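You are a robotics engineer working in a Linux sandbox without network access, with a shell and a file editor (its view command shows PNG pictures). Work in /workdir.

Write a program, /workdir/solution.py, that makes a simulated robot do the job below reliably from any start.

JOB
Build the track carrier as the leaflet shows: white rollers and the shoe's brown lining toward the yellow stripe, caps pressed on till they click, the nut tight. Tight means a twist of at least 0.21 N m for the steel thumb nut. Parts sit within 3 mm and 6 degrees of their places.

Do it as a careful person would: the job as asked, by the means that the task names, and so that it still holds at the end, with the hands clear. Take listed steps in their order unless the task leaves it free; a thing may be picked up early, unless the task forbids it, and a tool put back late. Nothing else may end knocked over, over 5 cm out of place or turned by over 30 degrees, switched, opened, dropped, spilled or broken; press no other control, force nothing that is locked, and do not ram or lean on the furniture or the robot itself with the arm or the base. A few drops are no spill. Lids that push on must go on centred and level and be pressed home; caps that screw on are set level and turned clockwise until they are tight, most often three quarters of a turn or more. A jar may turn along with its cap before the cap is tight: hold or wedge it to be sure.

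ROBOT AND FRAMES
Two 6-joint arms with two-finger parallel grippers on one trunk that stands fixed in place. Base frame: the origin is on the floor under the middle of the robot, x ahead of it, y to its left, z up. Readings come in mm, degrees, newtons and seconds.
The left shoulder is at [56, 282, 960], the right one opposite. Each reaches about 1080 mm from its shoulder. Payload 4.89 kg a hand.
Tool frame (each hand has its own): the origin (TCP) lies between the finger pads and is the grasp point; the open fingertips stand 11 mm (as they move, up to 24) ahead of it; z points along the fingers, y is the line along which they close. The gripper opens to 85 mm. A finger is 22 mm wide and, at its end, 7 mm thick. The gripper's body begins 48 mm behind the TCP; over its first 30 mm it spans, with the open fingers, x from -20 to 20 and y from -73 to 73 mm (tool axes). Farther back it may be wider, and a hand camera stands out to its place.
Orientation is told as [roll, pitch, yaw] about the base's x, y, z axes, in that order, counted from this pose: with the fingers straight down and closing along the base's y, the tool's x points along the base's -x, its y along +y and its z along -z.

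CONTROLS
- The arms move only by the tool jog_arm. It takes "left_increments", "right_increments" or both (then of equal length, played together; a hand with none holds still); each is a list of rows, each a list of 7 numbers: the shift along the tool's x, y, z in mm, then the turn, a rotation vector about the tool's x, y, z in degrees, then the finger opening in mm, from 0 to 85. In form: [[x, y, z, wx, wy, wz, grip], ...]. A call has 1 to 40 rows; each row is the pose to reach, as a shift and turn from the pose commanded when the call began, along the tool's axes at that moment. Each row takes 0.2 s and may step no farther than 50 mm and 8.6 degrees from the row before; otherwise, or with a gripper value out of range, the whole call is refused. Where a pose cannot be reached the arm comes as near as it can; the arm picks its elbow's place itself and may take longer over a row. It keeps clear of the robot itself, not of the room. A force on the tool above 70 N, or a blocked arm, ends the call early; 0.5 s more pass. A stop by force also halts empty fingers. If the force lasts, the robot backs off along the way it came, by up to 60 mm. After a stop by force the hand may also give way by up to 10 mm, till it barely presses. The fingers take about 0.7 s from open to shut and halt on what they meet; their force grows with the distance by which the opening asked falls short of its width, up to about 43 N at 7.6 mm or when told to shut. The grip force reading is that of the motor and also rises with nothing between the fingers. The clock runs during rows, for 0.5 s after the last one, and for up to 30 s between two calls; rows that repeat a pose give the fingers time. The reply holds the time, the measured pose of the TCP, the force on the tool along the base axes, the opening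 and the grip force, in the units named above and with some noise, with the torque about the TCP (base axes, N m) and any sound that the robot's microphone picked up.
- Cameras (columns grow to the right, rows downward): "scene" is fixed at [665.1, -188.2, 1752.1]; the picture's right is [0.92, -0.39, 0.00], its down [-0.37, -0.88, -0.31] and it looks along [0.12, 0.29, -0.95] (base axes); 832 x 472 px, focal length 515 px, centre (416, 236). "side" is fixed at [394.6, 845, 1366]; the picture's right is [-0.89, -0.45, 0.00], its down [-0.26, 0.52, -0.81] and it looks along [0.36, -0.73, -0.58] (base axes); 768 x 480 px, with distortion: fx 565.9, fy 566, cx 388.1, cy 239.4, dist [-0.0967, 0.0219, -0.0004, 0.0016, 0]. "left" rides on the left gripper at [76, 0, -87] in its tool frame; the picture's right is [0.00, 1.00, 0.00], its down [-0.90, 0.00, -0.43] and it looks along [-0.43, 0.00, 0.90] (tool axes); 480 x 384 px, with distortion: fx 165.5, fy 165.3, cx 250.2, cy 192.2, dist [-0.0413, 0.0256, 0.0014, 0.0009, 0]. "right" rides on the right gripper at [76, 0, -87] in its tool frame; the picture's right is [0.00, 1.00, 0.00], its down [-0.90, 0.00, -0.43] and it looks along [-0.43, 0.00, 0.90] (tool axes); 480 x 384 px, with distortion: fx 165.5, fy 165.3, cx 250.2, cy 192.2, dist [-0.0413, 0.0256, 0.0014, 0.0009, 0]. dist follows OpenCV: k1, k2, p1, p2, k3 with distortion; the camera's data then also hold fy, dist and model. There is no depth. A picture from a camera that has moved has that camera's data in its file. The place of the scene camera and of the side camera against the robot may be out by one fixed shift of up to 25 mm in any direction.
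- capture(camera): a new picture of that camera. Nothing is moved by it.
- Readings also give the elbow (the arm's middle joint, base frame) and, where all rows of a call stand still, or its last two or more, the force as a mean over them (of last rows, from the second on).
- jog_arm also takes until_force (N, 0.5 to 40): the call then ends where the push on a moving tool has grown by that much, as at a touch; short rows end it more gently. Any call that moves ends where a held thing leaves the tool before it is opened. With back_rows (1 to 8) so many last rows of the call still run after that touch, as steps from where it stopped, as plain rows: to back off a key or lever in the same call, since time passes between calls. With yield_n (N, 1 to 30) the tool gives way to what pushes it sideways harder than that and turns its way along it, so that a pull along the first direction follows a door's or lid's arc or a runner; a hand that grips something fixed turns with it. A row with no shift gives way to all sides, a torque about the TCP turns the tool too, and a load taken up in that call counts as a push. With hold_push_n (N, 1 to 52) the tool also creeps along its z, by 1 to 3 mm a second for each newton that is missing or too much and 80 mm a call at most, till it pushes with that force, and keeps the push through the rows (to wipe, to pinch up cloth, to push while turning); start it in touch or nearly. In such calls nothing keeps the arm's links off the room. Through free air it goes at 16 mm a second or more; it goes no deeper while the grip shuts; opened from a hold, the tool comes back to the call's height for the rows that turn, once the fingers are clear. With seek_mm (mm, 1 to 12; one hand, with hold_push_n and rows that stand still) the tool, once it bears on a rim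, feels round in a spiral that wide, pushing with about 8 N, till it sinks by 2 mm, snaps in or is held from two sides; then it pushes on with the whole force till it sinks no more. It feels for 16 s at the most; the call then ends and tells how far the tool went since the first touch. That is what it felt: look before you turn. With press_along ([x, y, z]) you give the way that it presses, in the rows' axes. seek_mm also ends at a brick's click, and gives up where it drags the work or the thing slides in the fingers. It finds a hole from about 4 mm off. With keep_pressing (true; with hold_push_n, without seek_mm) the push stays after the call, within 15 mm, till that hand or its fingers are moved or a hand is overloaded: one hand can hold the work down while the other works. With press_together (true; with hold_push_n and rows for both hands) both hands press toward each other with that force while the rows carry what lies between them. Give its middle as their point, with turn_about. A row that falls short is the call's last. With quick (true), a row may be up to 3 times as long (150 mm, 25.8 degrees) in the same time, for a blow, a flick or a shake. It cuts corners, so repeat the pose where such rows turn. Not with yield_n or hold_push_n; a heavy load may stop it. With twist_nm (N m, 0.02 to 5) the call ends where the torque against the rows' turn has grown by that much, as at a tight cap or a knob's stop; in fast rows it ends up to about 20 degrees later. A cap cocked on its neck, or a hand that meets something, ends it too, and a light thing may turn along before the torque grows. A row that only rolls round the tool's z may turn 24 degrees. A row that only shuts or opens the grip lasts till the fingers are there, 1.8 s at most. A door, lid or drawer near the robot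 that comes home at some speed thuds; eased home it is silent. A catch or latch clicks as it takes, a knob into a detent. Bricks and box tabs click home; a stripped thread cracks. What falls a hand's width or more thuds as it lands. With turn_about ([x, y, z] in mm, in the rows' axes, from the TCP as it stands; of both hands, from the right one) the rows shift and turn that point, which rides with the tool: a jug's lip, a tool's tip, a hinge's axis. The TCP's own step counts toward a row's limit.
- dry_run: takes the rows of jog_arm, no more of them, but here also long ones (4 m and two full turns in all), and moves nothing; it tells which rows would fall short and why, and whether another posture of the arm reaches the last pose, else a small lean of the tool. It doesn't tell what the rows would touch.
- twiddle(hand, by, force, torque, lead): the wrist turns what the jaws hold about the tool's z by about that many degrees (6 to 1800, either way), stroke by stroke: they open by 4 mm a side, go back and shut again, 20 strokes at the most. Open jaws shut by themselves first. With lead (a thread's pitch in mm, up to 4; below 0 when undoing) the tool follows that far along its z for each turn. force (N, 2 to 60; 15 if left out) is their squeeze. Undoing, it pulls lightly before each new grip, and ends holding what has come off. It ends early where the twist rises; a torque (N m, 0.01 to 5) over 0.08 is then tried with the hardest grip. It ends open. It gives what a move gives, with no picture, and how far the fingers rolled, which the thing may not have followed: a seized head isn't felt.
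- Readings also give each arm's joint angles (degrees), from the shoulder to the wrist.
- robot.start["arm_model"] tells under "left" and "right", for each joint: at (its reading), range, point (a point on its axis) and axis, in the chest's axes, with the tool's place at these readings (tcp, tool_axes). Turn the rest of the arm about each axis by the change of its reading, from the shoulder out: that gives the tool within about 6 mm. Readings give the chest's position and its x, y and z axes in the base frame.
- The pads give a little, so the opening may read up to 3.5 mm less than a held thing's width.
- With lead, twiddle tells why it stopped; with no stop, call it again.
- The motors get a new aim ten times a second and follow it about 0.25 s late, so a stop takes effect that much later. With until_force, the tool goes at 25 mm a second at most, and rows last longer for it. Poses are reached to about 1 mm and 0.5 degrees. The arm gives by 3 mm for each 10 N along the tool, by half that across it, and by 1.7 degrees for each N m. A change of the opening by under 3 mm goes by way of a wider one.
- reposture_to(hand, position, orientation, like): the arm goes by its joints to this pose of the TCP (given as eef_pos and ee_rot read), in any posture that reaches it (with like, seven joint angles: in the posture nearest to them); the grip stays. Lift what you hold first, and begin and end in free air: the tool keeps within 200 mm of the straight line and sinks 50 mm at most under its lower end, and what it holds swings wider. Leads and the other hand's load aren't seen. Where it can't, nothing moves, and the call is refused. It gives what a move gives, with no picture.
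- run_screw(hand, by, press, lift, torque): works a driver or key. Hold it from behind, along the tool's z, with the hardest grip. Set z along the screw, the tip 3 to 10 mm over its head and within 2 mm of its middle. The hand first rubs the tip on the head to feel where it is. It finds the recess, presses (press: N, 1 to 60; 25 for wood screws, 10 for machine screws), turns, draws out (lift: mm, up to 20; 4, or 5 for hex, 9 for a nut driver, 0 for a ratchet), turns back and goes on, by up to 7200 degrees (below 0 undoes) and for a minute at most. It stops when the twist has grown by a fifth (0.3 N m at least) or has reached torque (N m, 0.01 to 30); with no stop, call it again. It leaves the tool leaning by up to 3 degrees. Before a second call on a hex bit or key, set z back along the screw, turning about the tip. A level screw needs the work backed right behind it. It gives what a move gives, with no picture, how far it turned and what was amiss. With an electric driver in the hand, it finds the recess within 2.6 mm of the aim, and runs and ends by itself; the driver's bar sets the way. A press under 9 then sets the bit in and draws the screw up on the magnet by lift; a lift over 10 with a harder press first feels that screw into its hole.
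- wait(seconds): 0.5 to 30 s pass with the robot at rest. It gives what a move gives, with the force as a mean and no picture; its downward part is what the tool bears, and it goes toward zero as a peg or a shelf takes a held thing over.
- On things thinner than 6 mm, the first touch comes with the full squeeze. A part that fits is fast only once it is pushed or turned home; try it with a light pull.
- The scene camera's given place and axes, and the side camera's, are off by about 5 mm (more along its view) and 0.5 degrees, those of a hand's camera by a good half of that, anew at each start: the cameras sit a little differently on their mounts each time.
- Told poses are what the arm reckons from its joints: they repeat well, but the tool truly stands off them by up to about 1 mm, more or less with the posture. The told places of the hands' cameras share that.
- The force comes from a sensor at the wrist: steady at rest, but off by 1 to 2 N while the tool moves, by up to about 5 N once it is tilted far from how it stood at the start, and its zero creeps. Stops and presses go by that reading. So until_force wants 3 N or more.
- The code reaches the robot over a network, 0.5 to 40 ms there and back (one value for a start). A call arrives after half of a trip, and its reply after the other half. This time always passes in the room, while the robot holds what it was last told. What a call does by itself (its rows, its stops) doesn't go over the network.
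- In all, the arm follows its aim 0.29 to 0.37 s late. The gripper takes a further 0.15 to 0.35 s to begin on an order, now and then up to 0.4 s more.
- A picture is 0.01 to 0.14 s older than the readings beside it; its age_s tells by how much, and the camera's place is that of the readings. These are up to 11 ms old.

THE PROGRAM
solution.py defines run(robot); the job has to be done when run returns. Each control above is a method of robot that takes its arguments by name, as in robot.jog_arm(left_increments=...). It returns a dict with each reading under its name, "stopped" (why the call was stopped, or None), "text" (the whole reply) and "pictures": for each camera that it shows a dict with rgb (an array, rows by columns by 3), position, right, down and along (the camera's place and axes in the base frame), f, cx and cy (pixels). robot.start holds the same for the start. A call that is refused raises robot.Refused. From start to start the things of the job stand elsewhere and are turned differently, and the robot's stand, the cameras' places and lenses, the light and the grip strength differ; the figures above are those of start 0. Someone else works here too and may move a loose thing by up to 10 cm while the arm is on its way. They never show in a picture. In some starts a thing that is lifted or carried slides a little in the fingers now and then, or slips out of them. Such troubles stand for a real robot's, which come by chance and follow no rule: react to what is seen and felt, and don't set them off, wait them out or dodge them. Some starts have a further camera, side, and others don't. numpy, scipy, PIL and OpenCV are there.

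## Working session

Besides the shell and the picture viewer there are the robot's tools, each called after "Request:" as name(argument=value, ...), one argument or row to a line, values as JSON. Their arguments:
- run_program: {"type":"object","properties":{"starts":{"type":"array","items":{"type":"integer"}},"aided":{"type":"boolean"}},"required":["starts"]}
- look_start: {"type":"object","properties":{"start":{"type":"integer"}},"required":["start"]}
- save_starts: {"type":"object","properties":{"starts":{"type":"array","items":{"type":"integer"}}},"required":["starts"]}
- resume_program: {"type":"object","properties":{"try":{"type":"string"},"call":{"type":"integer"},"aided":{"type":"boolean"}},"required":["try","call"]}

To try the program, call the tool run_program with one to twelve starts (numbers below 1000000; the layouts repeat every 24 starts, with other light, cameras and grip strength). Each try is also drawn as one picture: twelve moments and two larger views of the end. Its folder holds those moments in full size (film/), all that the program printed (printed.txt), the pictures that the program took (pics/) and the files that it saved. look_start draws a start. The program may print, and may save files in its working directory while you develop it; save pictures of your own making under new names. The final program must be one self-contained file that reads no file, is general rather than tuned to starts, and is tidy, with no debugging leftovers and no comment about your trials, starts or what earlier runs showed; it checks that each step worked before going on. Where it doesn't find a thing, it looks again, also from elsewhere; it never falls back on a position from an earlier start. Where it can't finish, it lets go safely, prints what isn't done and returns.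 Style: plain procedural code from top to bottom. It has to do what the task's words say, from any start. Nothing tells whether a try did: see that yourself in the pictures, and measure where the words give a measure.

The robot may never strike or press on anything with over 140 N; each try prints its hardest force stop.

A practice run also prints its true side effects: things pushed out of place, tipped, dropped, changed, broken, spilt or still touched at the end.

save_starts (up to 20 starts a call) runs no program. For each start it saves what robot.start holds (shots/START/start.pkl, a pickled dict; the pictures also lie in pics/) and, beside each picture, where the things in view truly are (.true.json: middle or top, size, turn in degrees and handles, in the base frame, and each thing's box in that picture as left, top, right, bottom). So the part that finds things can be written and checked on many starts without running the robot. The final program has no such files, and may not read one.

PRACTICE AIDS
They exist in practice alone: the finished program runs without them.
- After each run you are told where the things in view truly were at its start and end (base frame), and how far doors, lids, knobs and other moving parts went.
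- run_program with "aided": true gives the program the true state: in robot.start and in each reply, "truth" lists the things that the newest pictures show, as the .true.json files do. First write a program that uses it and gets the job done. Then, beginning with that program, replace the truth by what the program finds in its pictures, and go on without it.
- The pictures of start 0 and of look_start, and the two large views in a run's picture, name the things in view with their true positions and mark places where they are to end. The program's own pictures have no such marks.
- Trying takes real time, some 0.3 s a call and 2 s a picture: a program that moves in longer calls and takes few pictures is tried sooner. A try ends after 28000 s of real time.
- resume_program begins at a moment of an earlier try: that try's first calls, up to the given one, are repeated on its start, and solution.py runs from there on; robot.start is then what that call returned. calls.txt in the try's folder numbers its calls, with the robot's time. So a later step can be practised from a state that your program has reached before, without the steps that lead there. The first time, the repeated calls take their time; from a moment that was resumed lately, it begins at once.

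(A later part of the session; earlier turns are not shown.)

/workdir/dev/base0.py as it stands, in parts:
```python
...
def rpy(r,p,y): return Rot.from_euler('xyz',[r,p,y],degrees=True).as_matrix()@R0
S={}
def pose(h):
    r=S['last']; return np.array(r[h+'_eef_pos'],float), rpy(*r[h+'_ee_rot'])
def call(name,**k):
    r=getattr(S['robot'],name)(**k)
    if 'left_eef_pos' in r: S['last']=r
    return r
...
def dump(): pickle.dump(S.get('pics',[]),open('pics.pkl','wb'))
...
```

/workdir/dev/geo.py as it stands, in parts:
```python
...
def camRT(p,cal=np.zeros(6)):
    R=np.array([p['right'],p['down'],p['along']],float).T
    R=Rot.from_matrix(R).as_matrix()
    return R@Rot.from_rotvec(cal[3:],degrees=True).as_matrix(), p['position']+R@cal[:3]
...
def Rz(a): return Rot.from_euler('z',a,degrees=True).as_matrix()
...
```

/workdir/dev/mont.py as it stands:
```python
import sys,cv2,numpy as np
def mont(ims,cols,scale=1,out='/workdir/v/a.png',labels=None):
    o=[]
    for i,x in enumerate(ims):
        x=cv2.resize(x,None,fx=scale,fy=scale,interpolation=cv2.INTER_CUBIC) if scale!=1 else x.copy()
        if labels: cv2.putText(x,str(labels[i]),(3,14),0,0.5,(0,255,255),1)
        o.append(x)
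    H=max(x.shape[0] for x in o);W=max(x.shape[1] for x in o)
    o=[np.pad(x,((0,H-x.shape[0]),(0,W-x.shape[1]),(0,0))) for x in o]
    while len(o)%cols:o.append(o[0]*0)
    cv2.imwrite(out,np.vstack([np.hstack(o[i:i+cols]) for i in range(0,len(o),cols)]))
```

Request:
run_program(
  starts=[0,6,9,13],
  aided=true,
)

```text
start 0: the program ran to its end; ended at 170 s after 119 calls; force stops 0; side effects: none; picture: runs/004_start0/film.png
truly, at the start (base frame, mm): carrier deck middle [920.0, 197.0, 773.0], turned -2.0 degrees; grooved steel roller middle [827.0, 336.0, 756.0], turned 136.0 degrees; grooved steel roller middle [849.0, 547.0, 748.0], turned 12.0 degrees; white roller middle [715.0, 222.0, 748.0], turned -30.0 degrees; white roller middle [1019.0, 304.0, 748.0], turned 96.0 degrees; green spring middle [834.0, 74.0, 752.0], turned 25.0 degrees; green spring middle [721.0, -132.0, 752.0], turned 70.0 degrees; belt shoe middle [954.0, 52.0, 747.0], turned 106.0 degrees; red axle cap middle [661.0, 15.0, 747.0], turned -152.0 degrees; red axle cap middle [681.0, -133.0, 747.0], turned 89.0 degrees; red axle cap middle [740.0, 149.0, 747.0], turned 9.0 degrees; red axle cap middle [783.0, -248.0, 747.0], turned 142.0 degrees; steel thumb nut middle [753.0, 42.0, 747.0], turned -35.0 degrees; kit board middle [804.0, 402.0, 744.0], turned -89.0 degrees
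truly, at the end (base frame, mm): carrier deck middle [920.0, 197.0, 773.0], turned -2.0 degrees; grooved steel roller middle [827.0, 336.0, 756.0], turned 136.0 degrees; grooved steel roller middle [849.0, 547.0, 748.0], turned 12.0 degrees; white roller middle [715.0, 222.0, 748.0], turned -30.0 degrees; white roller middle [1019.0, 304.0, 748.0], turned 96.0 degrees; green spring middle [834.0, 74.0, 752.0], turned 25.0 degrees; green spring middle [721.0, -132.0, 752.0], turned 70.0 degrees; belt shoe middle [954.0, 52.0, 747.0], turned 106.0 degrees; red axle cap middle [661.0, 15.0, 747.0], turned -152.0 degrees; red axle cap middle [681.0, -133.0, 747.0], turned 89.0 degrees; red axle cap middle [740.0, 149.0, 747.0], turned 9.0 degrees; red axle cap middle [783.0, -248.0, 747.0], turned 142.0 degrees; steel thumb nut middle [753.0, 42.0, 747.0], turned -35.0 degrees; kit board middle [825.0, -110.0, 744.0], turned -90.0 degrees; kit board middle [804.0, 402.0, 744.0], turned -89.0 degrees; leaflet middle [1218.0, 124.0, 873.0], turned -90.0 degrees
e, as far along as the tool got
touch eef_pos=[840.5, 199.8, 778.6] ee_rot=[-0.4, 0.1, -0.2] ft_force=[0.0, 0.2, 1.4] wrist_torque=[-0.03, 0.0, 0.0] opening=0.0 gripper_force=31.1 stop=stopped in row 11 (left hand): the force on the tool changed by as much as was asked; the commanded pose now lies on the row's line, as far along as the tool got t=140.3
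    eef_pos=[840.5, 199.8, 778.6] ee_rot=[-0.4, 0.1, -0.2] ft_force=[-0.4, 0.3, 1.5] wrist_torque=[-0.03, -0.06, -0.01] opening=0.0 gripper_force=30.4 stop=None t=141.5
STOP stopped in row 12 (left hand): the force on the tool changed by as much as was asked; the commanded pose now lies on the row's line, as far along as the tool got
touch eef_pos=[841.5, 235.6, 806.0] ee_rot=[-0.2, 0.4, 0.2] ft_force=[-1.2, -0.2, 1.7] wrist_torque=[-0.01, -0.11, 0.01] opening=0.0 gripper_force=31.1 stop=stopped in row 12 (left hand): the force on the tool changed by as much as was asked; the commanded pose now lies on the row's line, as far along as the tool got t=149.0
    eef_pos=[841.6, 235.6, 806.1] ee_rot=[-0.2, 0.3, 0.2] ft_force=[-1.0, -0.3, 0.9] wrist_torque=[0.03, -0.14, 0.01] opening=0.0 gripper_force=30.9 stop=None t=150.2
STOP stopped in row 17 (left hand): the force on the tool changed by as much as was asked; the commanded pose now lies on the row's line, as far along as the tool got
touch eef_pos=[885.6, 198.1, 814.7] ee_rot=[0.2, -0.1, -0.1] ft_force=[-0.1, -0.3, 1.2] wrist_torque=[0.06, -0.01, 0.0] opening=0.0 gripper_force=31.2 stop=stopped in row 17 (left hand): the force on the tool changed by as much as was asked; the commanded pose now lies on the row's line, as far along as the tool got t=158.6
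    eef_pos=[885.6, 198.0, 814.7] ee_rot=[0.2, -0.1, -0.1] ft_force=[0.2, -0.3, 0.9] wrist_torque=[0.04, 0.05, 0.01] opening=0.0 gripper_force=31.1 stop=None t=159.7
STOP stopped in row 13 (left hand): the force on the tool changed by as much as was asked; the commanded pose now lies on the row's line, as far along as the tool got
touch eef_pos=[919.7, 197.1, 830.1] ee_rot=[0.2, -0.1, -0.1] ft_force=[-0.7, 0.2, 2.2] wrist_torque=[0.0, -0.08, 0.0] opening=0.0 gripper_force=30.7 stop=stopped in row 13 (left hand): the force on the tool changed by as much as was asked; the commanded pose now lies on the row's line, as far along as the tool got t=167.2
    eef_pos=[919.7, 197.1, 830.1] ee_rot=[0.2, -0.1, -0.1] ft_force=[-0.1, 0.0, 1.3] wrist_torque=[0.02, 0.01, 0.0] opening=0.0 gripper_force=31.3 stop=None t=168.3

start 6: the program ran to its end; ended at 75 s after 64 calls; force stops 0; side effects: none; picture: runs/004_start6/film.png
truly, at the start (base frame, mm): carrier deck middle [794.0, 109.0, 773.0], turned -90.0 degrees; grooved steel roller middle [662.0, 323.0, 748.0], turned -109.0 degrees; grooved steel roller middle [757.0, 257.0, 748.0], turned 110.0 degrees; white roller middle [816.0, 546.0, 748.0], turned 151.0 degrees; white roller middle [627.0, 212.0, 748.0], turned 34.0 degrees; green spring middle [661.0, -138.0, 752.0], turned 124.0 degrees; green spring middle [815.0, 267.0, 752.0], turned 100.0 degrees; belt shoe middle [898.0, 247.0, 747.0], turned -101.0 degrees; red axle cap middle [648.0, 142.0, 747.0], turned -129.0 degrees; red axle cap middle [911.0, 30.0, 747.0], turned 141.0 degrees; red axle cap middle [851.0, -239.0, 747.0], turned -117.0 degrees; red axle cap middle [801.0, -276.0, 747.0], turned 159.0 degrees; steel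 thumb nut middle [700.0, -259.0, 747.0], turned -175.0 degrees; kit board middle [775.0, 390.0, 744.0], turned -90.0 degrees; kit board middle [801.0, -131.0, 744.0], turned -87.0 degrees
truly, at the end (base frame, mm): carrier deck middle [794.0, 109.0, 773.0], turned -90.0 degrees; grooved steel roller middle [662.0, 323.0, 748.0], turned -109.0 degrees; grooved steel roller middle [757.0, 257.0, 748.0], turned 110.0 degrees; white roller middle [816.0, 546.0, 748.0], turned 151.0 degrees; white roller middle [627.0, 212.0, 748.0], turned 34.0 degrees; green spring middle [661.0, -138.0, 752.0], turned 124.0 degrees; green spring middle [815.0, 267.0, 752.0], turned 100.0 degrees; belt shoe middle [898.0, 247.0, 747.0], turned -101.0 degrees; red axle cap middle [648.0, 142.0, 747.0], turned -129.0 degrees; red axle cap middle [911.0, 30.0, 747.0], turned 141.0 degrees; red axle cap middle [851.0, -239.0, 747.0], turned -117.0 degrees; red axle cap middle [801.0, -276.0, 747.0], turned 159.0 degrees; steel thumb nut middle [700.0, -259.0, 747.0], turned -175.0 degrees; kit board middle [801.0, -131.0, 744.0], turned -87.0 degrees; leaflet middle [1108.0, 149.0, 873.0], turned -107.0 degrees; kit board middle [775.0, 390.0, 744.0], turned -90.0 degrees
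] wrist_torque=[0.02, 0.01, 0.02] opening=55.2 gripper_force=0.0 stop=None t=41.9
eef_pos=[800.1, 299.8, 900.3] ee_rot=[-0.1, 0.0, 0.1] ft_force=[0.1, -0.4, -0.1] wrist_torque=[0.06, 0.04, 0.01] opening=40.5 gripper_force=0.0 stop=None t=43.8
eef_pos=[800.2, 299.8, 899.1] ee_rot=[-0.1, 0.0, 0.1] ft_force=[0.2, -0.3, 0.0] wrist_torque=[0.06, 0.05, 0.0] opening=30.4 gripper_force=0.0 stop=None t=45.7
eef_pos=[799.7, 299.4, 900.2] ee_rot=[-0.1, 0.0, 0.1] ft_force=[0.0, -0.2, 0.1] wrist_torque=[0.04, 0.0, 0.0] opening=20.5 gripper_force=0.0 stop=None t=47.6
eef_pos=[800.1, 300.5, 900.3] ee_rot=[-0.1, 0.0, 0.1] ft_force=[0.4, -0.1, -0.5] wrist_torque=[0.02, 0.05, 0.02] opening=10.3 gripper_force=0.0 stop=None t=49.5
eef_pos=[799.7, 300.0, 900.0] ee_rot=[0.3, 0.0, -0.3] ft_force=[0.1, 0.0, 0.4] wrist_torque=[0.0, 0.02, 0.01] opening=0.0 gripper_force=24.9 stop=None t=51.4
eef_pos=[800.1, 299.6, 900.0] ee_rot=[0.0, 0.0, 0.2] ft_force=[0.3, -0.1, 0.0] wrist_torque=[0.03, 0.06, 0.01] opening=84.7 gripper_force=0.0 stop=None t=53.3
eef_pos=[800.1, -300.5, 899.7] ee_rot=[0.1, 0.0, 0.0] ft_force=[0.0, -0.5, -0.9] wrist_torque=[0.06, 0.01, 0.01] opening=85.1 gripper_force=0.1 stop=None t=57.6
eef_pos=[800.1, -299.7, 900.4] ee_rot=[0.1, 0.0, 0.0] ft_force=[-0.1, 0.1, -0.6] wrist_torque=[-0.01, 0.03, 0.03] opening=70.4 gripper_force=0.0 stop=None t=59.5
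eef_pos=[800.2, -299.8, 899.6] ee_rot=[-0.4, 0.1, 0.0] ft_force=[-0.7, 0.1, -0.4] wrist_torque=[0.0, -0.06, 0.02] opening=55.2 gripper_force=0.1 stop=None t=61.4
eef_pos=[800.2, -299.9, 900.6] ee_rot=[0.1, 0.0, 0.0] ft_force=[-0.3, 0.2, -0.2] wrist_torque=[-0.03, -0.02, 0.02] opening=40.5 gripper_force=0.0 stop=None t=63.3
eef_pos=[800.0, -299.8, 899.8] ee_rot=[0.1, 0.0, 0.0] ft_force=[-0.2, 0.5, -0.4] wrist_torque=[-0.09, -0.02, 0.02] opening=30.4 gripper_force=0.1 stop=None t=65.2
eef_pos=[799.9, -300.8, 899.8] ee_rot=[0.1, 0.0, 0.0] ft_force=[-0.1, 0.5, -0.1] wrist_torque=[-0.12, 0.02, 0.02] opening=20.5 gripper_force=0.0 stop=None t=67.1
eef_pos=[799.9, -300.0, 900.7] ee_rot=[0.1, 0.0, 0.0] ft_force=[-0.4, 0.0, -0.4] wrist_torque=[-0.02, -0.02, 0.01] opening=10.3 gripper_force=0.1 stop=None t=69.0
eef_pos=[800.1, -300.2, 899.7] ee_rot=[-0.4, -0.4, 0.0] ft_force=[-0.6, 0.4, -0.6] wrist_torque=[-0.08, -0.06, 0.03] opening=0.0 gripper_force=26.4 stop=None t=70.9
eef_pos=[799.6, -299.8, 900.1] ee_rot=[0.2, 0.1, 0.0] ft_force=[0.2, 0.3, -0.6] wrist_torque=[-0.07, 0.05, 0.01] opening=85.1 gripper_force=0.0 stop=None t=72.8

start 9: the program ran to its end; ended at 76 s after 64 calls; force stops 0; side effects: none; picture: runs/004_start9/film.png
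truly, at the start (base frame, mm): carrier deck middle [839.0, 112.0, 773.0], turned 99.0 degrees; grooved steel roller middle [707.0, 139.0, 748.0], turned -110.0 degrees; grooved steel roller middle [789.0, 323.0, 756.0], turned 90.0 degrees; white roller middle [902.0, 355.0, 748.0], turned 18.0 degrees; white roller middle [652.0, 209.0, 748.0], turned -164.0 degrees; green spring middle [921.0, -69.0, 752.0], turned -21.0 degrees; green spring middle [619.0, -242.0, 752.0], turned -6.0 degrees; belt shoe middle [646.0, -33.0, 747.0], turned -113.0 degrees; red axle cap middle [914.0, -28.0, 747.0], turned -12.0 degrees; red axle cap middle [698.0, -162.0, 755.0], turned -147.0 degrees; red axle cap middle [717.0, 7.0, 747.0], turned -77.0 degrees; red axle cap middle [689.0, 50.0, 747.0], turned 31.0 degrees; steel thumb nut middle [644.0, -291.0, 747.0], turned 81.0 degrees; kit board middle [775.0, -160.0, 744.0], turned -90.0 degrees; kit board middle [739.0, 341.0, 744.0], turned -102.0 degrees
truly, at the end (base frame, mm): carrier deck middle [839.0, 112.0, 773.0], turned 99.0 degrees; grooved steel roller middle [707.0, 139.0, 748.0], turned -110.0 degrees; grooved steel roller middle [789.0, 323.0, 756.0], turned 90.0 degrees; white roller middle [902.0, 355.0, 748.0], turned 18.0 degrees; white roller middle [652.0, 209.0, 748.0], turned -164.0 degrees; green spring middle [921.0, -69.0, 752.0], turned -21.0 degrees; green spring middle [619.0, -242.0, 752.0], turned -6.0 degrees; belt shoe middle [646.0, -33.0, 747.0], turned -113.0 degrees; red axle cap middle [914.0, -28.0, 747.0], turned -12.0 degrees; red axle cap middle [698.0, -162.0, 755.0], turned -147.0 degrees; red axle cap middle [717.0, 7.0, 747.0], turned -77.0 degrees; red axle cap middle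 [689.0, 50.0, 747.0], turned 31.0 degrees; steel thumb nut middle [644.0, -291.0, 747.0], turned 81.0 degrees; kit board middle [775.0, -160.0, 744.0], turned -90.0 degrees; leaflet middle [1081.0, 221.0, 873.0], turned -78.0 degrees; kit board middle [739.0, 341.0, 744.0], turned -102.0 degrees
 -0.2] wrist_torque=[-0.04, -0.04, 0.0] opening=55.2 gripper_force=0.0 stop=None t=40.1
eef_pos=[799.8, 300.0, 900.2] ee_rot=[-0.2, 0.3, 0.3] ft_force=[0.1, 0.0, 0.0] wrist_torque=[-0.02, 0.02, -0.01] opening=40.3 gripper_force=0.1 stop=None t=42.0
eef_pos=[799.7, 299.9, 899.4] ee_rot=[0.2, -0.3, -0.1] ft_force=[0.4, 0.2, -0.1] wrist_torque=[-0.04, 0.07, 0.0] opening=30.5 gripper_force=0.1 stop=None t=43.9
eef_pos=[800.5, 299.6, 900.3] ee_rot=[-0.2, 0.3, -0.1] ft_force=[-0.2, 0.8, 0.2] wrist_torque=[-0.12, -0.02, 0.01] opening=20.4 gripper_force=0.0 stop=None t=45.8
eef_pos=[799.7, 299.9, 900.4] ee_rot=[0.2, -0.3, -0.1] ft_force=[-0.5, 0.3, 0.8] wrist_torque=[-0.03, -0.05, -0.02] opening=10.4 gripper_force=0.1 stop=None t=47.6
eef_pos=[799.8, 300.8, 899.5] ee_rot=[-0.2, 0.3, 0.4] ft_force=[-0.1, 0.4, 0.6] wrist_torque=[-0.03, -0.01, 0.01] opening=0.0 gripper_force=20.6 stop=None t=49.5
eef_pos=[800.3, 299.5, 900.1] ee_rot=[0.1, -0.3, -0.2] ft_force=[0.0, -0.1, 0.3] wrist_torque=[0.01, 0.0, 0.0] opening=84.8 gripper_force=0.0 stop=None t=51.4
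eef_pos=[799.7, -299.5, 899.4] ee_rot=[0.0, 0.0, 0.0] ft_force=[-0.1, 0.0, -0.4] wrist_torque=[-0.01, -0.03, 0.01] opening=85.1 gripper_force=0.0 stop=None t=55.2
eef_pos=[800.3, -300.2, 899.8] ee_rot=[0.0, 0.0, 0.0] ft_force=[0.1, -0.1, 0.2] wrist_torque=[0.0, 0.02, 0.0] opening=70.3 gripper_force=0.1 stop=None t=57.7
eef_pos=[800.3, -300.1, 899.8] ee_rot=[0.0, 0.0, 0.0] ft_force=[0.0, 0.0, 0.0] wrist_torque=[-0.01, 0.0, 0.02] opening=55.2 gripper_force=0.1 stop=None t=60.0
eef_pos=[799.6, -300.3, 900.6] ee_rot=[0.0, 0.0, 0.0] ft_force=[0.2, 0.0, -0.4] wrist_torque=[0.0, 0.03, 0.02] opening=40.0 gripper_force=0.0 stop=None t=62.3
eef_pos=[799.6, -300.3, 900.6] ee_rot=[0.0, 0.0, 0.0] ft_force=[0.2, 0.2, -0.5] wrist_torque=[-0.02, 0.02, 0.01] opening=30.0 gripper_force=0.0 stop=None t=64.6
eef_pos=[800.7, -299.5, 899.5] ee_rot=[0.0, 0.0, 0.0] ft_force=[0.2, 0.1, 0.0] wrist_torque=[-0.03, 0.03, -0.01] opening=19.9 gripper_force=0.1 stop=None t=66.9
eef_pos=[799.5, -300.2, 899.6] ee_rot=[0.0, 0.0, 0.0] ft_force=[0.4, 0.3, -0.1] wrist_torque=[-0.04, 0.06, -0.01] opening=10.1 gripper_force=0.2 stop=None t=69.2
eef_pos=[800.3, -299.9, 900.4] ee_rot=[0.0, 0.0, 0.0] ft_force=[0.2, 0.0, -0.4] wrist_torque=[0.0, 0.05, 0.0] opening=0.0 gripper_force=21.9 stop=None t=71.4
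eef_pos=[800.2, -299.9, 899.9] ee_rot=[0.0, 0.0, 0.0] ft_force=[0.3, 0.1, 0.0] wrist_torque=[-0.03, 0.04, -0.01] opening=85.1 gripper_force=0.0 stop=None t=74.3

start 13: the program ran to its end; ended at 74 s after 64 calls; force stops 0; side effects: none; picture: runs/004_start13/film.png
truly, at the start (base frame, mm): carrier deck middle [744.0, 49.0, 773.0], turned 91.0 degrees; grooved steel roller middle [703.0, 227.0, 748.0], turned -156.0 degrees; grooved steel roller middle [612.0, 356.0, 748.0], turned 113.0 degrees; white roller middle [910.0, 168.0, 748.0], turned 113.0 degrees; white roller middle [865.0, 399.0, 756.0], turned 119.0 degrees; green spring middle [864.0, 109.0, 752.0], turned -77.0 degrees; green spring middle [851.0, -150.0, 760.0], turned 40.0 degrees; belt shoe middle [625.0, 170.0, 747.0], turned -98.0 degrees; red axle cap middle [628.0, -183.0, 747.0], turned 122.0 degrees; red axle cap middle [900.0, -214.0, 747.0], turned 108.0 degrees; red axle cap middle [602.0, -62.0, 747.0], turned 177.0 degrees; red axle cap middle [813.0, -188.0, 755.0], turned 25.0 degrees; steel thumb nut middle [786.0, -107.0, 755.0], turned -76.0 degrees; kit board middle [818.0, 351.0, 744.0], turned -89.0 degrees; kit board middle [775.0, -160.0, 744.0], turned -90.0 degrees
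truly, at the end (base frame, mm): carrier deck middle [744.0, 49.0, 773.0], turned 91.0 degrees; grooved steel roller middle [703.0, 227.0, 748.0], turned -156.0 degrees; grooved steel roller middle [612.0, 356.0, 748.0], turned 113.0 degrees; white roller middle [910.0, 168.0, 748.0], turned 113.0 degrees; white roller middle [865.0, 399.0, 756.0], turned 119.0 degrees; green spring middle [864.0, 109.0, 752.0], turned -77.0 degrees; green spring middle [851.0, -150.0, 760.0], turned 40.0 degrees; belt shoe middle [625.0, 170.0, 747.0], turned -98.0 degrees; red axle cap middle [628.0, -183.0, 747.0], turned 122.0 degrees; red axle cap middle [900.0, -214.0, 747.0], turned 108.0 degrees; red axle cap middle [602.0, -62.0, 747.0], turned 177.0 degrees; red axle cap middle [813.0, -188.0, 755.0], turned 25.0 degrees; steel thumb nut middle [786.0, -107.0, 755.0], turned -76.0 degrees; kit board middle [775.0, -160.0, 744.0], turned -90.0 degrees; kit board middle [818.0, 351.0, 744.0], turned -89.0 degrees; leaflet middle [1105.0, -13.0, 873.0], turned -94.0 degrees
t_torque=[0.0, -0.03, 0.01] opening=55.2 gripper_force=0.1 stop=None t=40.8
eef_pos=[800.0, 300.7, 899.9] ee_rot=[0.0, 0.0, -0.3] ft_force=[-0.4, -0.3, 0.1] wrist_torque=[0.04, -0.05, 0.01] opening=40.4 gripper_force=0.1 stop=None t=42.7
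eef_pos=[799.4, 299.2, 900.2] ee_rot=[0.0, 0.0, 0.2] ft_force=[-0.3, -0.3, 0.1] wrist_torque=[0.06, -0.02, 0.0] opening=30.4 gripper_force=0.1 stop=None t=44.6
eef_pos=[800.3, 300.6, 900.0] ee_rot=[0.0, 0.0, -0.3] ft_force=[0.1, 0.0, 0.2] wrist_torque=[-0.01, 0.02, 0.0] opening=20.4 gripper_force=0.0 stop=None t=46.6
eef_pos=[800.5, 299.8, 899.9] ee_rot=[0.0, 0.0, 0.2] ft_force=[0.0, -0.4, 0.3] wrist_torque=[0.05, 0.02, 0.02] opening=10.4 gripper_force=0.1 stop=None t=48.5
eef_pos=[799.2, 300.2, 899.9] ee_rot=[0.0, 0.0, 0.2] ft_force=[0.1, -0.7, 0.6] wrist_torque=[0.1, 0.02, 0.0] opening=0.0 gripper_force=16.8 stop=None t=50.5
eef_pos=[800.4, 299.5, 900.2] ee_rot=[0.0, 0.0, -0.2] ft_force=[0.1, -0.6, 0.7] wrist_torque=[0.07, 0.02, 0.0] opening=85.2 gripper_force=0.0 stop=None t=52.4
eef_pos=[801.0, -300.6, 900.1] ee_rot=[0.3, 0.1, 0.0] ft_force=[-0.1, 0.1, 0.4] wrist_torque=[-0.02, 0.0, 0.0] opening=85.2 gripper_force=0.1 stop=None t=56.1
eef_pos=[799.4, -299.7, 900.2] ee_rot=[-0.2, -0.1, 0.0] ft_force=[-0.5, -0.1, 0.1] wrist_torque=[0.02, -0.07, -0.01] opening=70.4 gripper_force=0.0 stop=None t=58.0
eef_pos=[800.6, -299.6, 900.2] ee_rot=[-0.2, -0.1, 0.0] ft_force=[-0.3, 0.0, 0.2] wrist_torque=[0.0, -0.03, -0.01] opening=55.2 gripper_force=0.1 stop=None t=60.0
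eef_pos=[799.8, -299.9, 900.2] ee_rot=[0.3, 0.1, 0.0] ft_force=[-0.3, 0.0, 0.1] wrist_torque=[0.01, -0.04, -0.01] opening=40.0 gripper_force=0.0 stop=None t=61.9
eef_pos=[799.9, -300.8, 899.1] ee_rot=[-0.2, 0.0, 0.0] ft_force=[-0.3, 0.2, 0.1] wrist_torque=[-0.03, -0.04, -0.01] opening=30.0 gripper_force=0.0 stop=None t=63.9
eef_pos=[800.4, -299.5, 900.4] ee_rot=[0.3, 0.1, 0.0] ft_force=[-0.2, -0.1, 0.0] wrist_torque=[0.02, -0.02, -0.01] opening=20.0 gripper_force=0.1 stop=None t=65.8
eef_pos=[799.4, -299.7, 899.5] ee_rot=[-0.2, 0.0, 0.0] ft_force=[-0.3, 0.1, -0.2] wrist_torque=[-0.02, -0.04, -0.01] opening=10.0 gripper_force=0.1 stop=None t=67.7
eef_pos=[800.5, -300.4, 900.5] ee_rot=[-0.2, 0.0, 0.0] ft_force=[-0.7, 0.1, -0.1] wrist_torque=[-0.01, -0.1, -0.01] opening=0.0 gripper_force=16.7 stop=None t=69.7
eef_pos=[799.7, -300.2, 899.9] ee_rot=[0.4, -0.2, 0.0] ft_force=[-0.1, 0.1, -0.2] wrist_torque=[-0.02, -0.01, 0.0] opening=85.2 gripper_force=0.0 stop=None t=71.6
```

```bash
cd /workdir; grep -A1 touch runs/004_start0/printed.txt | grep -v touch | cut -c1-170; cd dev; python3 -c "
from geo import *
o=[]
for s in (0,9):
  P=pickle.load(open(f'../runs/004_start{s}/pics.pkl','rb'))
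  F=[p for p in P if p[0]=='finger']
  o+=[F[i][2]['rgb'][200:290,160:340,::-1] for i in (0,3,5,7,9,14)]
mont(o,3,3.4)
"
```

```text
    eef_pos=[720.3, 560.7, 751.4] ee_rot=[0.2, -0.1, 0.2] ft_force=[-0.5, -0.3, 1.1] wrist_torque=[0.04, -0.07, 0.01] opening=85.2 gripper_force=0.5 stop=None t=91.9
--
    eef_pos=[720.1, 559.9, 759.7] ee_rot=[-0.1, 0.1, -0.2] ft_force=[-0.3, -1.0, 1.3] wrist_torque=[0.13, -0.07, -0.01] opening=60.5 gripper_force=0.3 stop=None t=100.8
--
    eef_pos=[720.3, 560.4, 763.3] ee_rot=[0.3, -0.2, -0.3] ft_force=[-0.2, -0.2, 0.8] wrist_torque=[0.03, -0.02, -0.01] opening=40.5 gripper_force=0.0 stop=None t=109.2
--
    eef_pos=[719.9, 559.9, 764.3] ee_rot=[-0.1, 0.0, -0.3] ft_force=[-0.8, -0.5, 1.2] wrist_torque=[0.06, -0.12, 0.02] opening=28.5 gripper_force=0.2 stop=None t=116.6
--
    eef_pos=[720.2, 560.7, 765.1] ee_rot=[-0.1, 0.0, 0.1] ft_force=[-0.6, -0.1, 0.9] wrist_torque=[-0.01, -0.09, 0.02] opening=17.2 gripper_force=0.0 stop=None t=123.8
--
    eef_pos=[720.1, 560.2, 764.6] ee_rot=[-0.1, -0.1, 0.1] ft_force=[-0.9, 0.0, 1.1] wrist_torque=[-0.02, -0.13, 0.0] opening=0.0 gripper_force=31.1 stop=None t=131.2
--
    eef_pos=[840.5, 199.8, 778.6] ee_rot=[-0.4, 0.1, -0.2] ft_force=[-0.4, 0.3, 1.5] wrist_torque=[-0.03, -0.06, -0.01] opening=0.0 gripper_force=30.4 stop=None t=141.5
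--
    eef_pos=[841.6, 235.6, 806.1] ee_rot=[-0.2, 0.3, 0.2] ft_force=[-1.0, -0.3, 0.9] wrist_torque=[0.03, -0.14, 0.01] opening=0.0 gripper_force=30.9 stop=None t=150.2
--
    eef_pos=[885.6, 198.0, 814.7] ee_rot=[0.2, -0.1, -0.1] ft_force=[0.2, -0.3, 0.9] wrist_torque=[0.04, 0.05, 0.01] opening=0.0 gripper_force=31.1 stop=None t=159.7
--
    eef_pos=[919.7, 197.1, 830.1] ee_rot=[0.2, -0.1, -0.1] ft_force=[-0.1, 0.0, 1.3] wrist_torque=[0.02, 0.01, 0.0] opening=0.0 gripper_force=31.3 stop=None t=168.3
```

View /workdir/v/a.png

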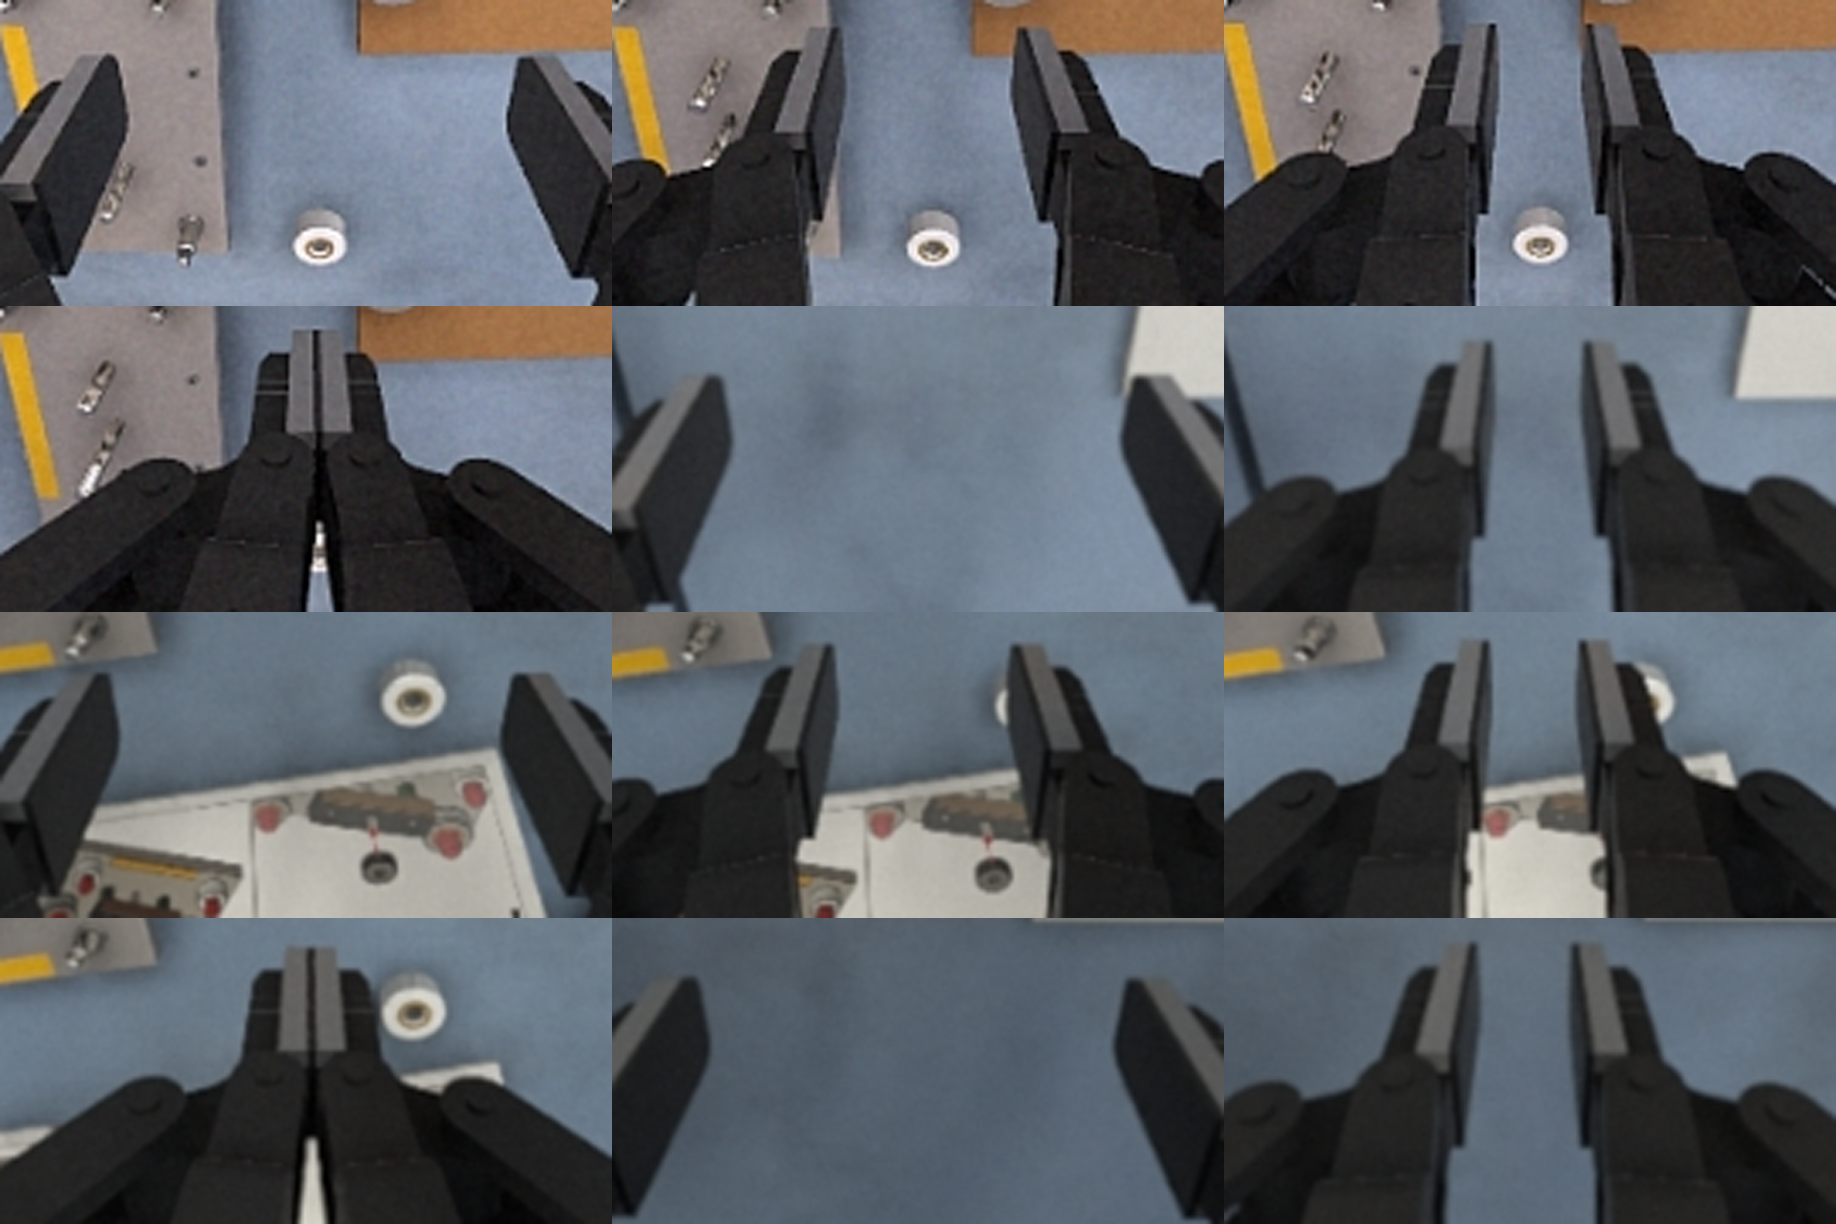

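```bash
cd /workdir/dev; cat > t1.py <<'E'
from geo import *
from base0 import rpy
np.set_printoptions(precision=2,suppress=True,linewidth=150)
for s in (0,6,9,13):
  P=pickle.load(open(f'../runs/004_start{s}/pics.pkl','rb'))
  for h in ('left','right'):
    a=[]
    for tag,cam,p,r in P:
      if cam!=h: continue
      R=rpy(*r[h+'_ee_rot']); Rc,t=camRT(p)
      a.append([*(R.T@(t-r[h+'_eef_pos'])),*Rot.from_matrix(R.T@Rc).as_euler('zyx',degrees=True)])
    print(s,h,np.mean(a,0),np.std(a,0),p['f'],p['fy'],p['cx'],p['cy'],p['dist'])
E
python3 t1.py
```

```text
0 left [ 76.07  -0.35 -86.15  89.98 -25.54  -0.02] [0.37 0.37 0.18 0.04 0.06 0.06] 165.5 165.3 250.2 192.2 [-0.04  0.03  0.    0.    0.  ]
0 right [ 75.42  -0.51 -86.8   89.99 -25.57  -0.06] [0.13 0.18 0.15 0.01 0.01 0.02] 165.5 165.3 250.2 192.2 [-0.04  0.03  0.    0.    0.  ]
6 left [ 75.76   0.22 -86.11  89.93 -25.51  -0.01] [0.41 0.42 0.15 0.03 0.04 0.04] 165.5 165.3 250.2 192.2 [-0.04  0.03  0.    0.    0.  ]
6 right [ 75.52   1.09 -86.86  89.95 -25.54   0.03] [0.15 0.08 0.2  0.01 0.03 0.02] 165.5 165.3 250.2 192.2 [-0.04  0.03  0.    0.    0.  ]
9 left [ 75.72  -0.22 -85.98  90.06 -25.48   0.09] [0.59 0.53 0.13 0.04 0.05 0.07] 165.5 165.3 250.2 192.2 [-0.04  0.03  0.    0.    0.  ]
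9 right [ 74.84   0.14 -86.88  90.07 -25.47   0.13] [0.07 0.07 0.09 0.01 0.01 0.01] 165.5 165.3 250.2 192.2 [-0.04  0.03  0.    0.    0.  ]
13 left [ 76.54   0.49 -85.94  89.88 -25.47  -0.12] [0.5  0.45 0.22 0.03 0.05 0.07] 165.5 165.3 250.2 192.2 [-0.04  0.03  0.    0.    0.  ]
13 right [ 77.31   0.75 -86.82  89.85 -25.44  -0.14] [0.19 0.15 0.13 0.01 0.04 0.02] 165.5 165.3 250.2 192.2 [-0.04  0.03  0.    0.    0.  ]
```

```bash
cd /workdir/dev; cat > t1.py <<'E'
from geo import *
from base0 import rpy
np.set_printoptions(precision=2,suppress=True,linewidth=150)
for s in (0,6,9,13):
  P=pickle.load(open(f'../runs/004_start{s}/pics.pkl','rb'))
  c=np.array([76,0,-86.5])
  print(s)
  for tag,h,p,r in P[:14]+P[-2:]:
      R=rpy(*r[h+'_ee_rot']); Rc,t=camRT(p)
      Rn=R@Rot.from_euler('zyx',[90,-25.5,0],degrees=True).as_matrix()
      if s in (0,13): print(h,r[h+'_ee_rot'],t-r[h+'_eef_pos']-R@c,R.T@(t-r[h+'_eef_pos']),Rot.from_matrix(Rc@Rn.T).as_rotvec(degrees=True),p['age_s'])
E
python3 t1.py
```

```text
0
left [-0.3, 0.0, -134.9] [ 0.53 -0.51 -0.1 ] [ 76.01   0.74 -86.41] [ 0.09 -0.09 -0.02] 0.036
left [0.0, 0.0, -90.4] [ 0.27 -0.3  -0.5 ] [ 75.7    0.27 -86.  ] [ 0.06 -0.12  0.06] 0.032
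left [0.1, -0.1, -44.8] [ 0.24 -0.45 -0.27] [ 75.51  -0.15 -86.23] [0.05 0.   0.05] 0.028
left [-0.3, 0.0, 0.0] [ 0.2  -0.55 -0.1 ] [ 75.8   -0.55 -86.4 ] [ 0.02 -0.02  0.05] 0.047
left [0.2, 0.1, 45.1] [ 0.13 -0.66 -0.33] [ 76.38  -0.56 -86.17] [ 0.02 -0.05 -0.03] 0.043
left [-0.1, 0.2, 89.6] [ 0.58 -0.71 -0.26] [ 76.7   -0.58 -86.23] [ 0.04 -0.07  0.04] 0.049
left [-0.2, 0.0, 135.4] [ 0.6  -0.82 -0.4 ] [ 77.     0.17 -86.1 ] [ 0.05 -0.09 -0.01] 0.044
left [0.0, 25.1, 99.9] [ 0.28 -0.85 -0.37] [ 76.64  -0.13 -85.79] [ 0.01 -0.09  0.  ] 0.05
left [0.2, -24.8, 29.9] [ 0.11 -0.66 -0.34] [ 76.36  -0.63 -86.29] [ 0.   -0.06  0.04] 0.05
left [20.2, -0.4, 0.0] [ 0.06 -0.93 -0.35] [ 75.94  -0.99 -86.5 ] [ 0.03 -0.04  0.06] 0.036
left [-19.9, 0.2, 0.1] [ 0.37 -0.61 -0.2 ] [ 75.63  -0.51 -86.11] [ 0.04 -0.08  0.  ] 0.042
left [-12.5, 11.7, -1.4] [-0.08 -0.32 -0.41] [ 75.99  -0.22 -86.03] [ 0.08 -0.06 -0.01] 0.043
left [-0.1, 0.1, -0.2] [ 0.05 -0.62 -0.73] [ 75.95  -0.61 -85.77] [ 0.04 -0.08 -0.01] 0.041
left [0.4, -0.1, -0.2] [ 0.05 -0.46 -0.47] [ 75.95  -0.46 -86.04] [ 0.01 -0.08 -0.  ] 0.046
right [0.0, 0.0, 0.0] [ 0.5 -0.6  0.2] [ 75.5  -0.6 -86.7] [ 0.06 -0.06 -0.01] 0.019
right [0.0, -0.1, 0.0] [ 0.65 -0.3   0.23] [ 75.35  -0.3  -86.73] [ 0.02 -0.06  0.01] 0.027
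6
9
13
left [0.0, -0.1, -134.8] [-0.16  0.87 -0.67] [ 76.5   -0.72 -85.83] [0.1  0.02 0.1 ] 0.069
left [0.0, -0.1, -90.4] [-0.33  0.95 -0.57] [ 76.95  -0.34 -85.93] [0.08 0.06 0.12] 0.087
left [0.0, -0.1, -44.9] [-0.46  0.95 -0.67] [ 77.     0.35 -85.83] [ 0.06 -0.01  0.12] 0.081
left [0.0, -0.1, 0.1] [-0.75  0.63 -0.27] [ 76.75   0.63 -86.23] [0.08 0.01 0.09] 0.066
left [0.0, -0.1, 45.1] [-0.85  0.24 -0.77] [ 76.43   0.77 -85.73] [0.11 0.07 0.08] 0.083
left [0.1, -0.1, 89.9] [-0.42  0.55 -0.57] [ 75.45   0.42 -85.93] [0.08 0.04 0.09] 0.068
left [-0.1, 0.0, 135.0] [-0.13  0.65 -0.4 ] [ 75.45  -0.36 -86.1 ] [0.06 0.   0.1 ] 0.085
left [-0.2, 25.0, 99.9] [-0.36  0.59 -0.31] [ 75.28   0.25 -86.49] [0.05 0.07 0.17] 0.08
left [-0.1, -24.5, 30.2] [-0.45  0.5  -0.69] [ 76.41   0.66 -85.93] [0.04 0.1  0.16] 0.069
left [20.2, -0.4, -0.3] [-0.58  0.67 -0.75] [ 76.59   0.37 -85.57] [0.11 0.06 0.16] 0.063
left [-19.9, 0.1, 0.0] [-0.64  0.76 -0.47] [ 76.64   0.87 -86.32] [0.12 0.04 0.08] 0.081
left [-0.2, 30.0, 0.3] [-0.73  0.52 -0.21] [ 76.52   0.52 -85.96] [0.06 0.04 0.13] 0.088
left [0.2, 0.0, 0.1] [-0.7   0.83 -0.8 ] [ 76.7    0.83 -85.7 ] [0.1  0.08 0.08] 0.066
left [0.2, 0.0, 0.1] [-0.7   0.83 -0.7 ] [ 76.7    0.83 -85.8 ] [0.13 0.09 0.08] 0.082
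right [-0.2, 0.0, 0.0] [-1.3  0.8  0.2] [ 77.3   0.8 -86.7] [0.1  0.01 0.13] 0.095
right [0.4, -0.2, 0.0] [-1.2   0.7   0.57] [ 77.2    0.71 -87.07] [0.05 0.09 0.12] 0.088
```

```bash
cd /workdir/dev; cat > fit0.py <<'E'
from geo import *
from base0 import rpy
np.set_printoptions(precision=2,suppress=True,linewidth=170)
CAM_R=Rot.from_euler('zyx',[90,-25.55,0],degrees=True).as_matrix(); CAM_T=np.array([76,0,-86.5])
def mkview(p,r,h,told=False):
    v=dict(p); v['img']=p['rgb'].astype(np.float32)
    if told:
        Rc,t=camRT(p); v['R']=Rc@CAM_R.T; v['p']=t-v['R']@CAM_T
    else: v['R']=rpy(*r[h+'_ee_rot']); v['p']=np.array(r[h+'_eef_pos'])
    v['open']=r[h+'_opening']
    return v
def campose(v,cal): return v['R']@CAM_R@Rot.from_rotvec(cal[3:],degrees=True).as_matrix(), v['p']+v['R']@(CAM_T+cal[:3])
def pj(v,X,cal):
    R,t=campose(v,cal); q=(X-t)@R
    x,y=q[...,0]/q[...,2],q[...,1]/q[...,2]
    k1,k2,p1,p2,k3=v['dist']; r=x*x+y*y; g=1+r*(k1+r*(k2+r*k3))
    return np.stack([v['f']*(x*g+2*p1*x*y+p2*(r+2*x*x))+v['cx'],v['fy']*(y*g+p1*(r+2*y*y)+2*p2*x*y)+v['cy']],-1)
def edges(ch,uv,n,reach):
    s=np.arange(-reach-1.5,reach+1.51,.25); t=np.stack([-n[:,1],n[:,0]],-1)
    pr=0
    for k in (-1,0,1):
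        q=(uv[:,None]+s[None,:,None]*n[:,None]+k*t[:,None]).astype(np.float32)
        pr=pr+map_coordinates(ch,[q[...,1],q[...,0]],order=1,mode='nearest')/3
    from scipy.ndimage import gaussian_filter1d
    g=-gaussian_filter1d(pr,3,axis=1,order=1,mode='nearest')*4
    i=6+np.argmax(g[:,6:-6],1); a=np.arange(len(i))
    l,c,r=g[a,i-1],g[a,i],g[a,i+1]
    d=np.clip(.5*(l-r)/np.minimum(l-2*c+r,-1e-6),-1,1)
    return uv+n*(s[i]+.25*d)[:,None], c*((l<=c)&(r<=c))
def rectpts(x0,x1,y0,y1,nx,ny):
    X=[];T=[]
    c=np.array([[x0,y0,0],[x1,y0,0],[x1,y1,0],[x0,y1,0],[x0,y0,0]],float)
    for k in range(4):
        n=(nx,ny)[k%2]; f=(np.arange(n)+1.5)/(n+2)
        X.append(c[k]+f[:,None]*(c[k+1]-c[k])); T.append(np.tile((c[k+1]-c[k])/np.linalg.norm(c[k+1]-c[k]),(n,1)))
    return np.vstack(X),np.vstack(T)
def deckmodel(g):
    a,ta=rectpts(g[0]-g[1],g[0]+g[1],g[2]-g[3],g[2]+g[3],30,6); b,tb=rectpts(-g[4],g[4],-g[5],g[5],40,24)
    b[:,2]=g[6]
    return np.vstack([a,b]),np.vstack([ta,tb]),np.r_[np.zeros(len(a)),np.ones(len(b))]
def ba(V,d0,g0,free=True):
    x=np.r_[np.zeros(6),d0,g0]
    for reach in (6,4,2,1.5):
        obs=[]
        for v in V:
            X,T,k=deckmodel(x[10:]); A=Rz(x[9]); W=X@A.T+x[6:9]; TW=T@A.T
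            uv=pj(v,W,x[:6]); t=pj(v,W+TW*.5,x[:6])-uv; t/=np.linalg.norm(t,axis=1)[:,None]; n=np.stack([-t[:,1],t[:,0]],-1)
            im=v['img']; f0,s0=edges((im[...,0]+im[...,1])/2-im[...,2],uv,n,reach); f1,s1=edges(im[...,0]-im[...,2],uv,n,reach)
            f=np.where(k[:,None]==0,f0,f1); s=np.where(k==0,s0,s1)
            out=np.cross(TW,[0,0,1]); vis=(k==0)|(((campose(v,x[:6])[1]-W)*out).sum(1)<-5)
            ok=vis&(s>np.where(k==0,12,4))&(uv[:,1]<210)&(uv[:,1]>5)&(uv[:,0]>5)&(uv[:,0]<475)
            obs.append((v,f,n,ok))
        def res(x,parts=False):
            X,T,k=deckmodel(x[10:]); W=X@Rz(x[9]).T+x[6:9]
            r=[((pj(v,W,x[:6])-f)*n).sum(1)[ok] for v,f,n,ok in obs]
            if parts: return r
            return np.r_[np.concatenate(r),(x[10:]-g0)*(.05 if free and reach<3 else 30),x[:3]*.03,x[3:6]*.2]
        x=least_squares(res,x,loss='soft_l1',f_scale=.3).x
    return x,res(x,True)
if __name__=='__main__':
  import json
  out={}
  for s,d in ((0,(920,197,754,-2)),(6,(794,109,754,-90)),(9,(839,112,754,99)),(13,(744,49,754,91))):
    P=pickle.load(open(f'../runs/004_start{s}/pics.pkl','rb'))
    for told in (False,True):
        V=[mkview(p,r,h,told) for tag,h,p,r in P if tag.startswith('deck')]
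        x,r=ba(V,np.array(d,float),np.array([0,55,-46,6,107,54.5,0]))
        print(s,told,'cal',x[:6],'deck',x[6:10],'geo',x[10:],'rms',np.median(np.abs(np.concatenate(r))))
        out[s,told]=x
  pickle.dump(out,open('ba.pkl','wb'))
E
python3 fit0.py
```

```text
0 False cal [ 0.47 -1.82 -1.45 -0.55 -0.06 -0.  ] deck [920.74 197.92 755.55  -1.75] geo [ -0.1   54.71 -46.57   6.   106.49  53.36  -0.7 ] rms 0.12865456640937167
0 True cal [ 1.2  -2.05 -1.9  -0.68  0.01 -0.09] deck [921.4  197.47 754.16  -1.62] geo [ -0.14  55.29 -47.04   6.05 107.61  53.9   -0.8 ] rms 0.1346513190141962
6 False cal [-0.15 -1.55  4.43 -0.37 -0.01 -0.17] deck [793.92 107.87 755.05 -89.82] geo [  0.02  54.54 -46.79   5.86 106.76  53.78  -1.1 ] rms 0.11779243291473654
6 True cal [-0.09 -1.87  4.41 -0.5   0.07 -0.19] deck [794.59 108.26 754.44 -89.68] geo [  0.04  54.65 -46.84   5.87 106.92  53.76  -0.98] rms 0.11522995647421858
9 False cal [-0.02 -1.08 -1.52 -0.08  0.23  0.08] deck [837.49 112.07 755.03  99.2 ] geo [ -0.08  54.44 -46.75   5.91 106.22  53.43  -0.69] rms 0.12123361262363888
9 True cal [ 0.13 -0.94 -1.65 -0.19  0.21  0.05] deck [838.57 111.47 754.13  99.15] geo [ -0.06  54.69 -46.84   5.94 106.62  53.56  -0.69] rms 0.13063518734863655
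13 False cal [-2.88  0.91  6.92  0.35  0.35 -0.08] deck [744.38  48.93 754.19  91.46] geo [ -0.06  55.16 -46.58   5.99 107.8   54.78  -1.51] rms 0.09497987488230236
13 True cal [-4.    1.47  7.69  0.33  0.13  0.07] deck [743.36  49.89 754.15  91.3 ] geo [  0.02  54.62 -46.71   5.94 106.53  53.55  -0.71] rms 0.09656648933238904
```

```bash
cd /workdir; cat dev/base0.py > solution.py; cat >> solution.py <<'E'
def run(robot):
    S['robot']=robot; S['last']=robot.start
    f=open('log.txt','w')
    h='left'
    p0,Ra=pose(h); C=[p0,Ra]
    def go(pts,R,g=40,hold=0,**k):
        rr=[]
        a=np.zeros(6)
        for p in pts:
            b=np.r_[C[1].T@(np.array(p,float)-C[0]),Rot.from_matrix(C[1].T@R).as_rotvec(degrees=True)]
            n=int(max(1,np.ceil(np.linalg.norm((b-a)[:3])/45),np.ceil(np.linalg.norm((b-a)[3:])/8)))
            rr+=[[*map(float,a+(b-a)*i/n),g] for i in range(1,n+1)]; a=b
        rr+=[rr[-1]]*hold
        r=call('jog_arm',left_increments=rr,**k); C[0]=np.array(pts[-1],float); C[1]=R
        q,Q=pose(h)
        print(np.round(C[0],1),'err',np.round(q-C[0],1),np.round(Rot.from_matrix(Q@R.T).as_rotvec(degrees=True),1),r['stopped'],file=f)
    R=rpy(0,0,0); c=np.array([850,150,900.])
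    go([c],R); go([c],R,hold=5); 
    for ax in range(3):
        print('axis',ax,file=f)
        for d in (.3,.6,.9,1.2,1.5,.9,.3,0):
            go([c+np.eye(3)[ax]*d],R)
    print('from afar',file=f)
    for d in ((20,0,0),(-20,0,0),(0,20,0),(0,-20,0),(0,0,20),(0,0,20),(3,0,0),(-3,0,0),(0,3,0),(0,-3,0),(0,0,3)):
        go([c+d,c+d,c],R)
    print('slow descent',file=f)
    for d in ((20,0,10),(-20,0,10),(0,20,10),(0,-20,10)):
        go([c+d,c+d,c+(0,0,10),c+(0,0,10)]+[c+(0,0,k) for k in (8,6,4,2,0)],R)
    print('dither',file=f)
    for d in ((20,0,10),(-20,0,10),(0,20,10),(0,-20,10)):
        go([c+d,c+d]+[c+np.ones(3)*k for k in (2,-1.5,1.1,-.8,.6,-.4,.2,0)],R)
    r=robot.dry_run(left_increments=[[0,0,0,0,0,0,40]]); print(r,file=f)
    r=robot.dry_run(left_increments=[[-300,0,0,0,0,0,40]]); print(r,file=f)
E
```

```text
(no output)
```

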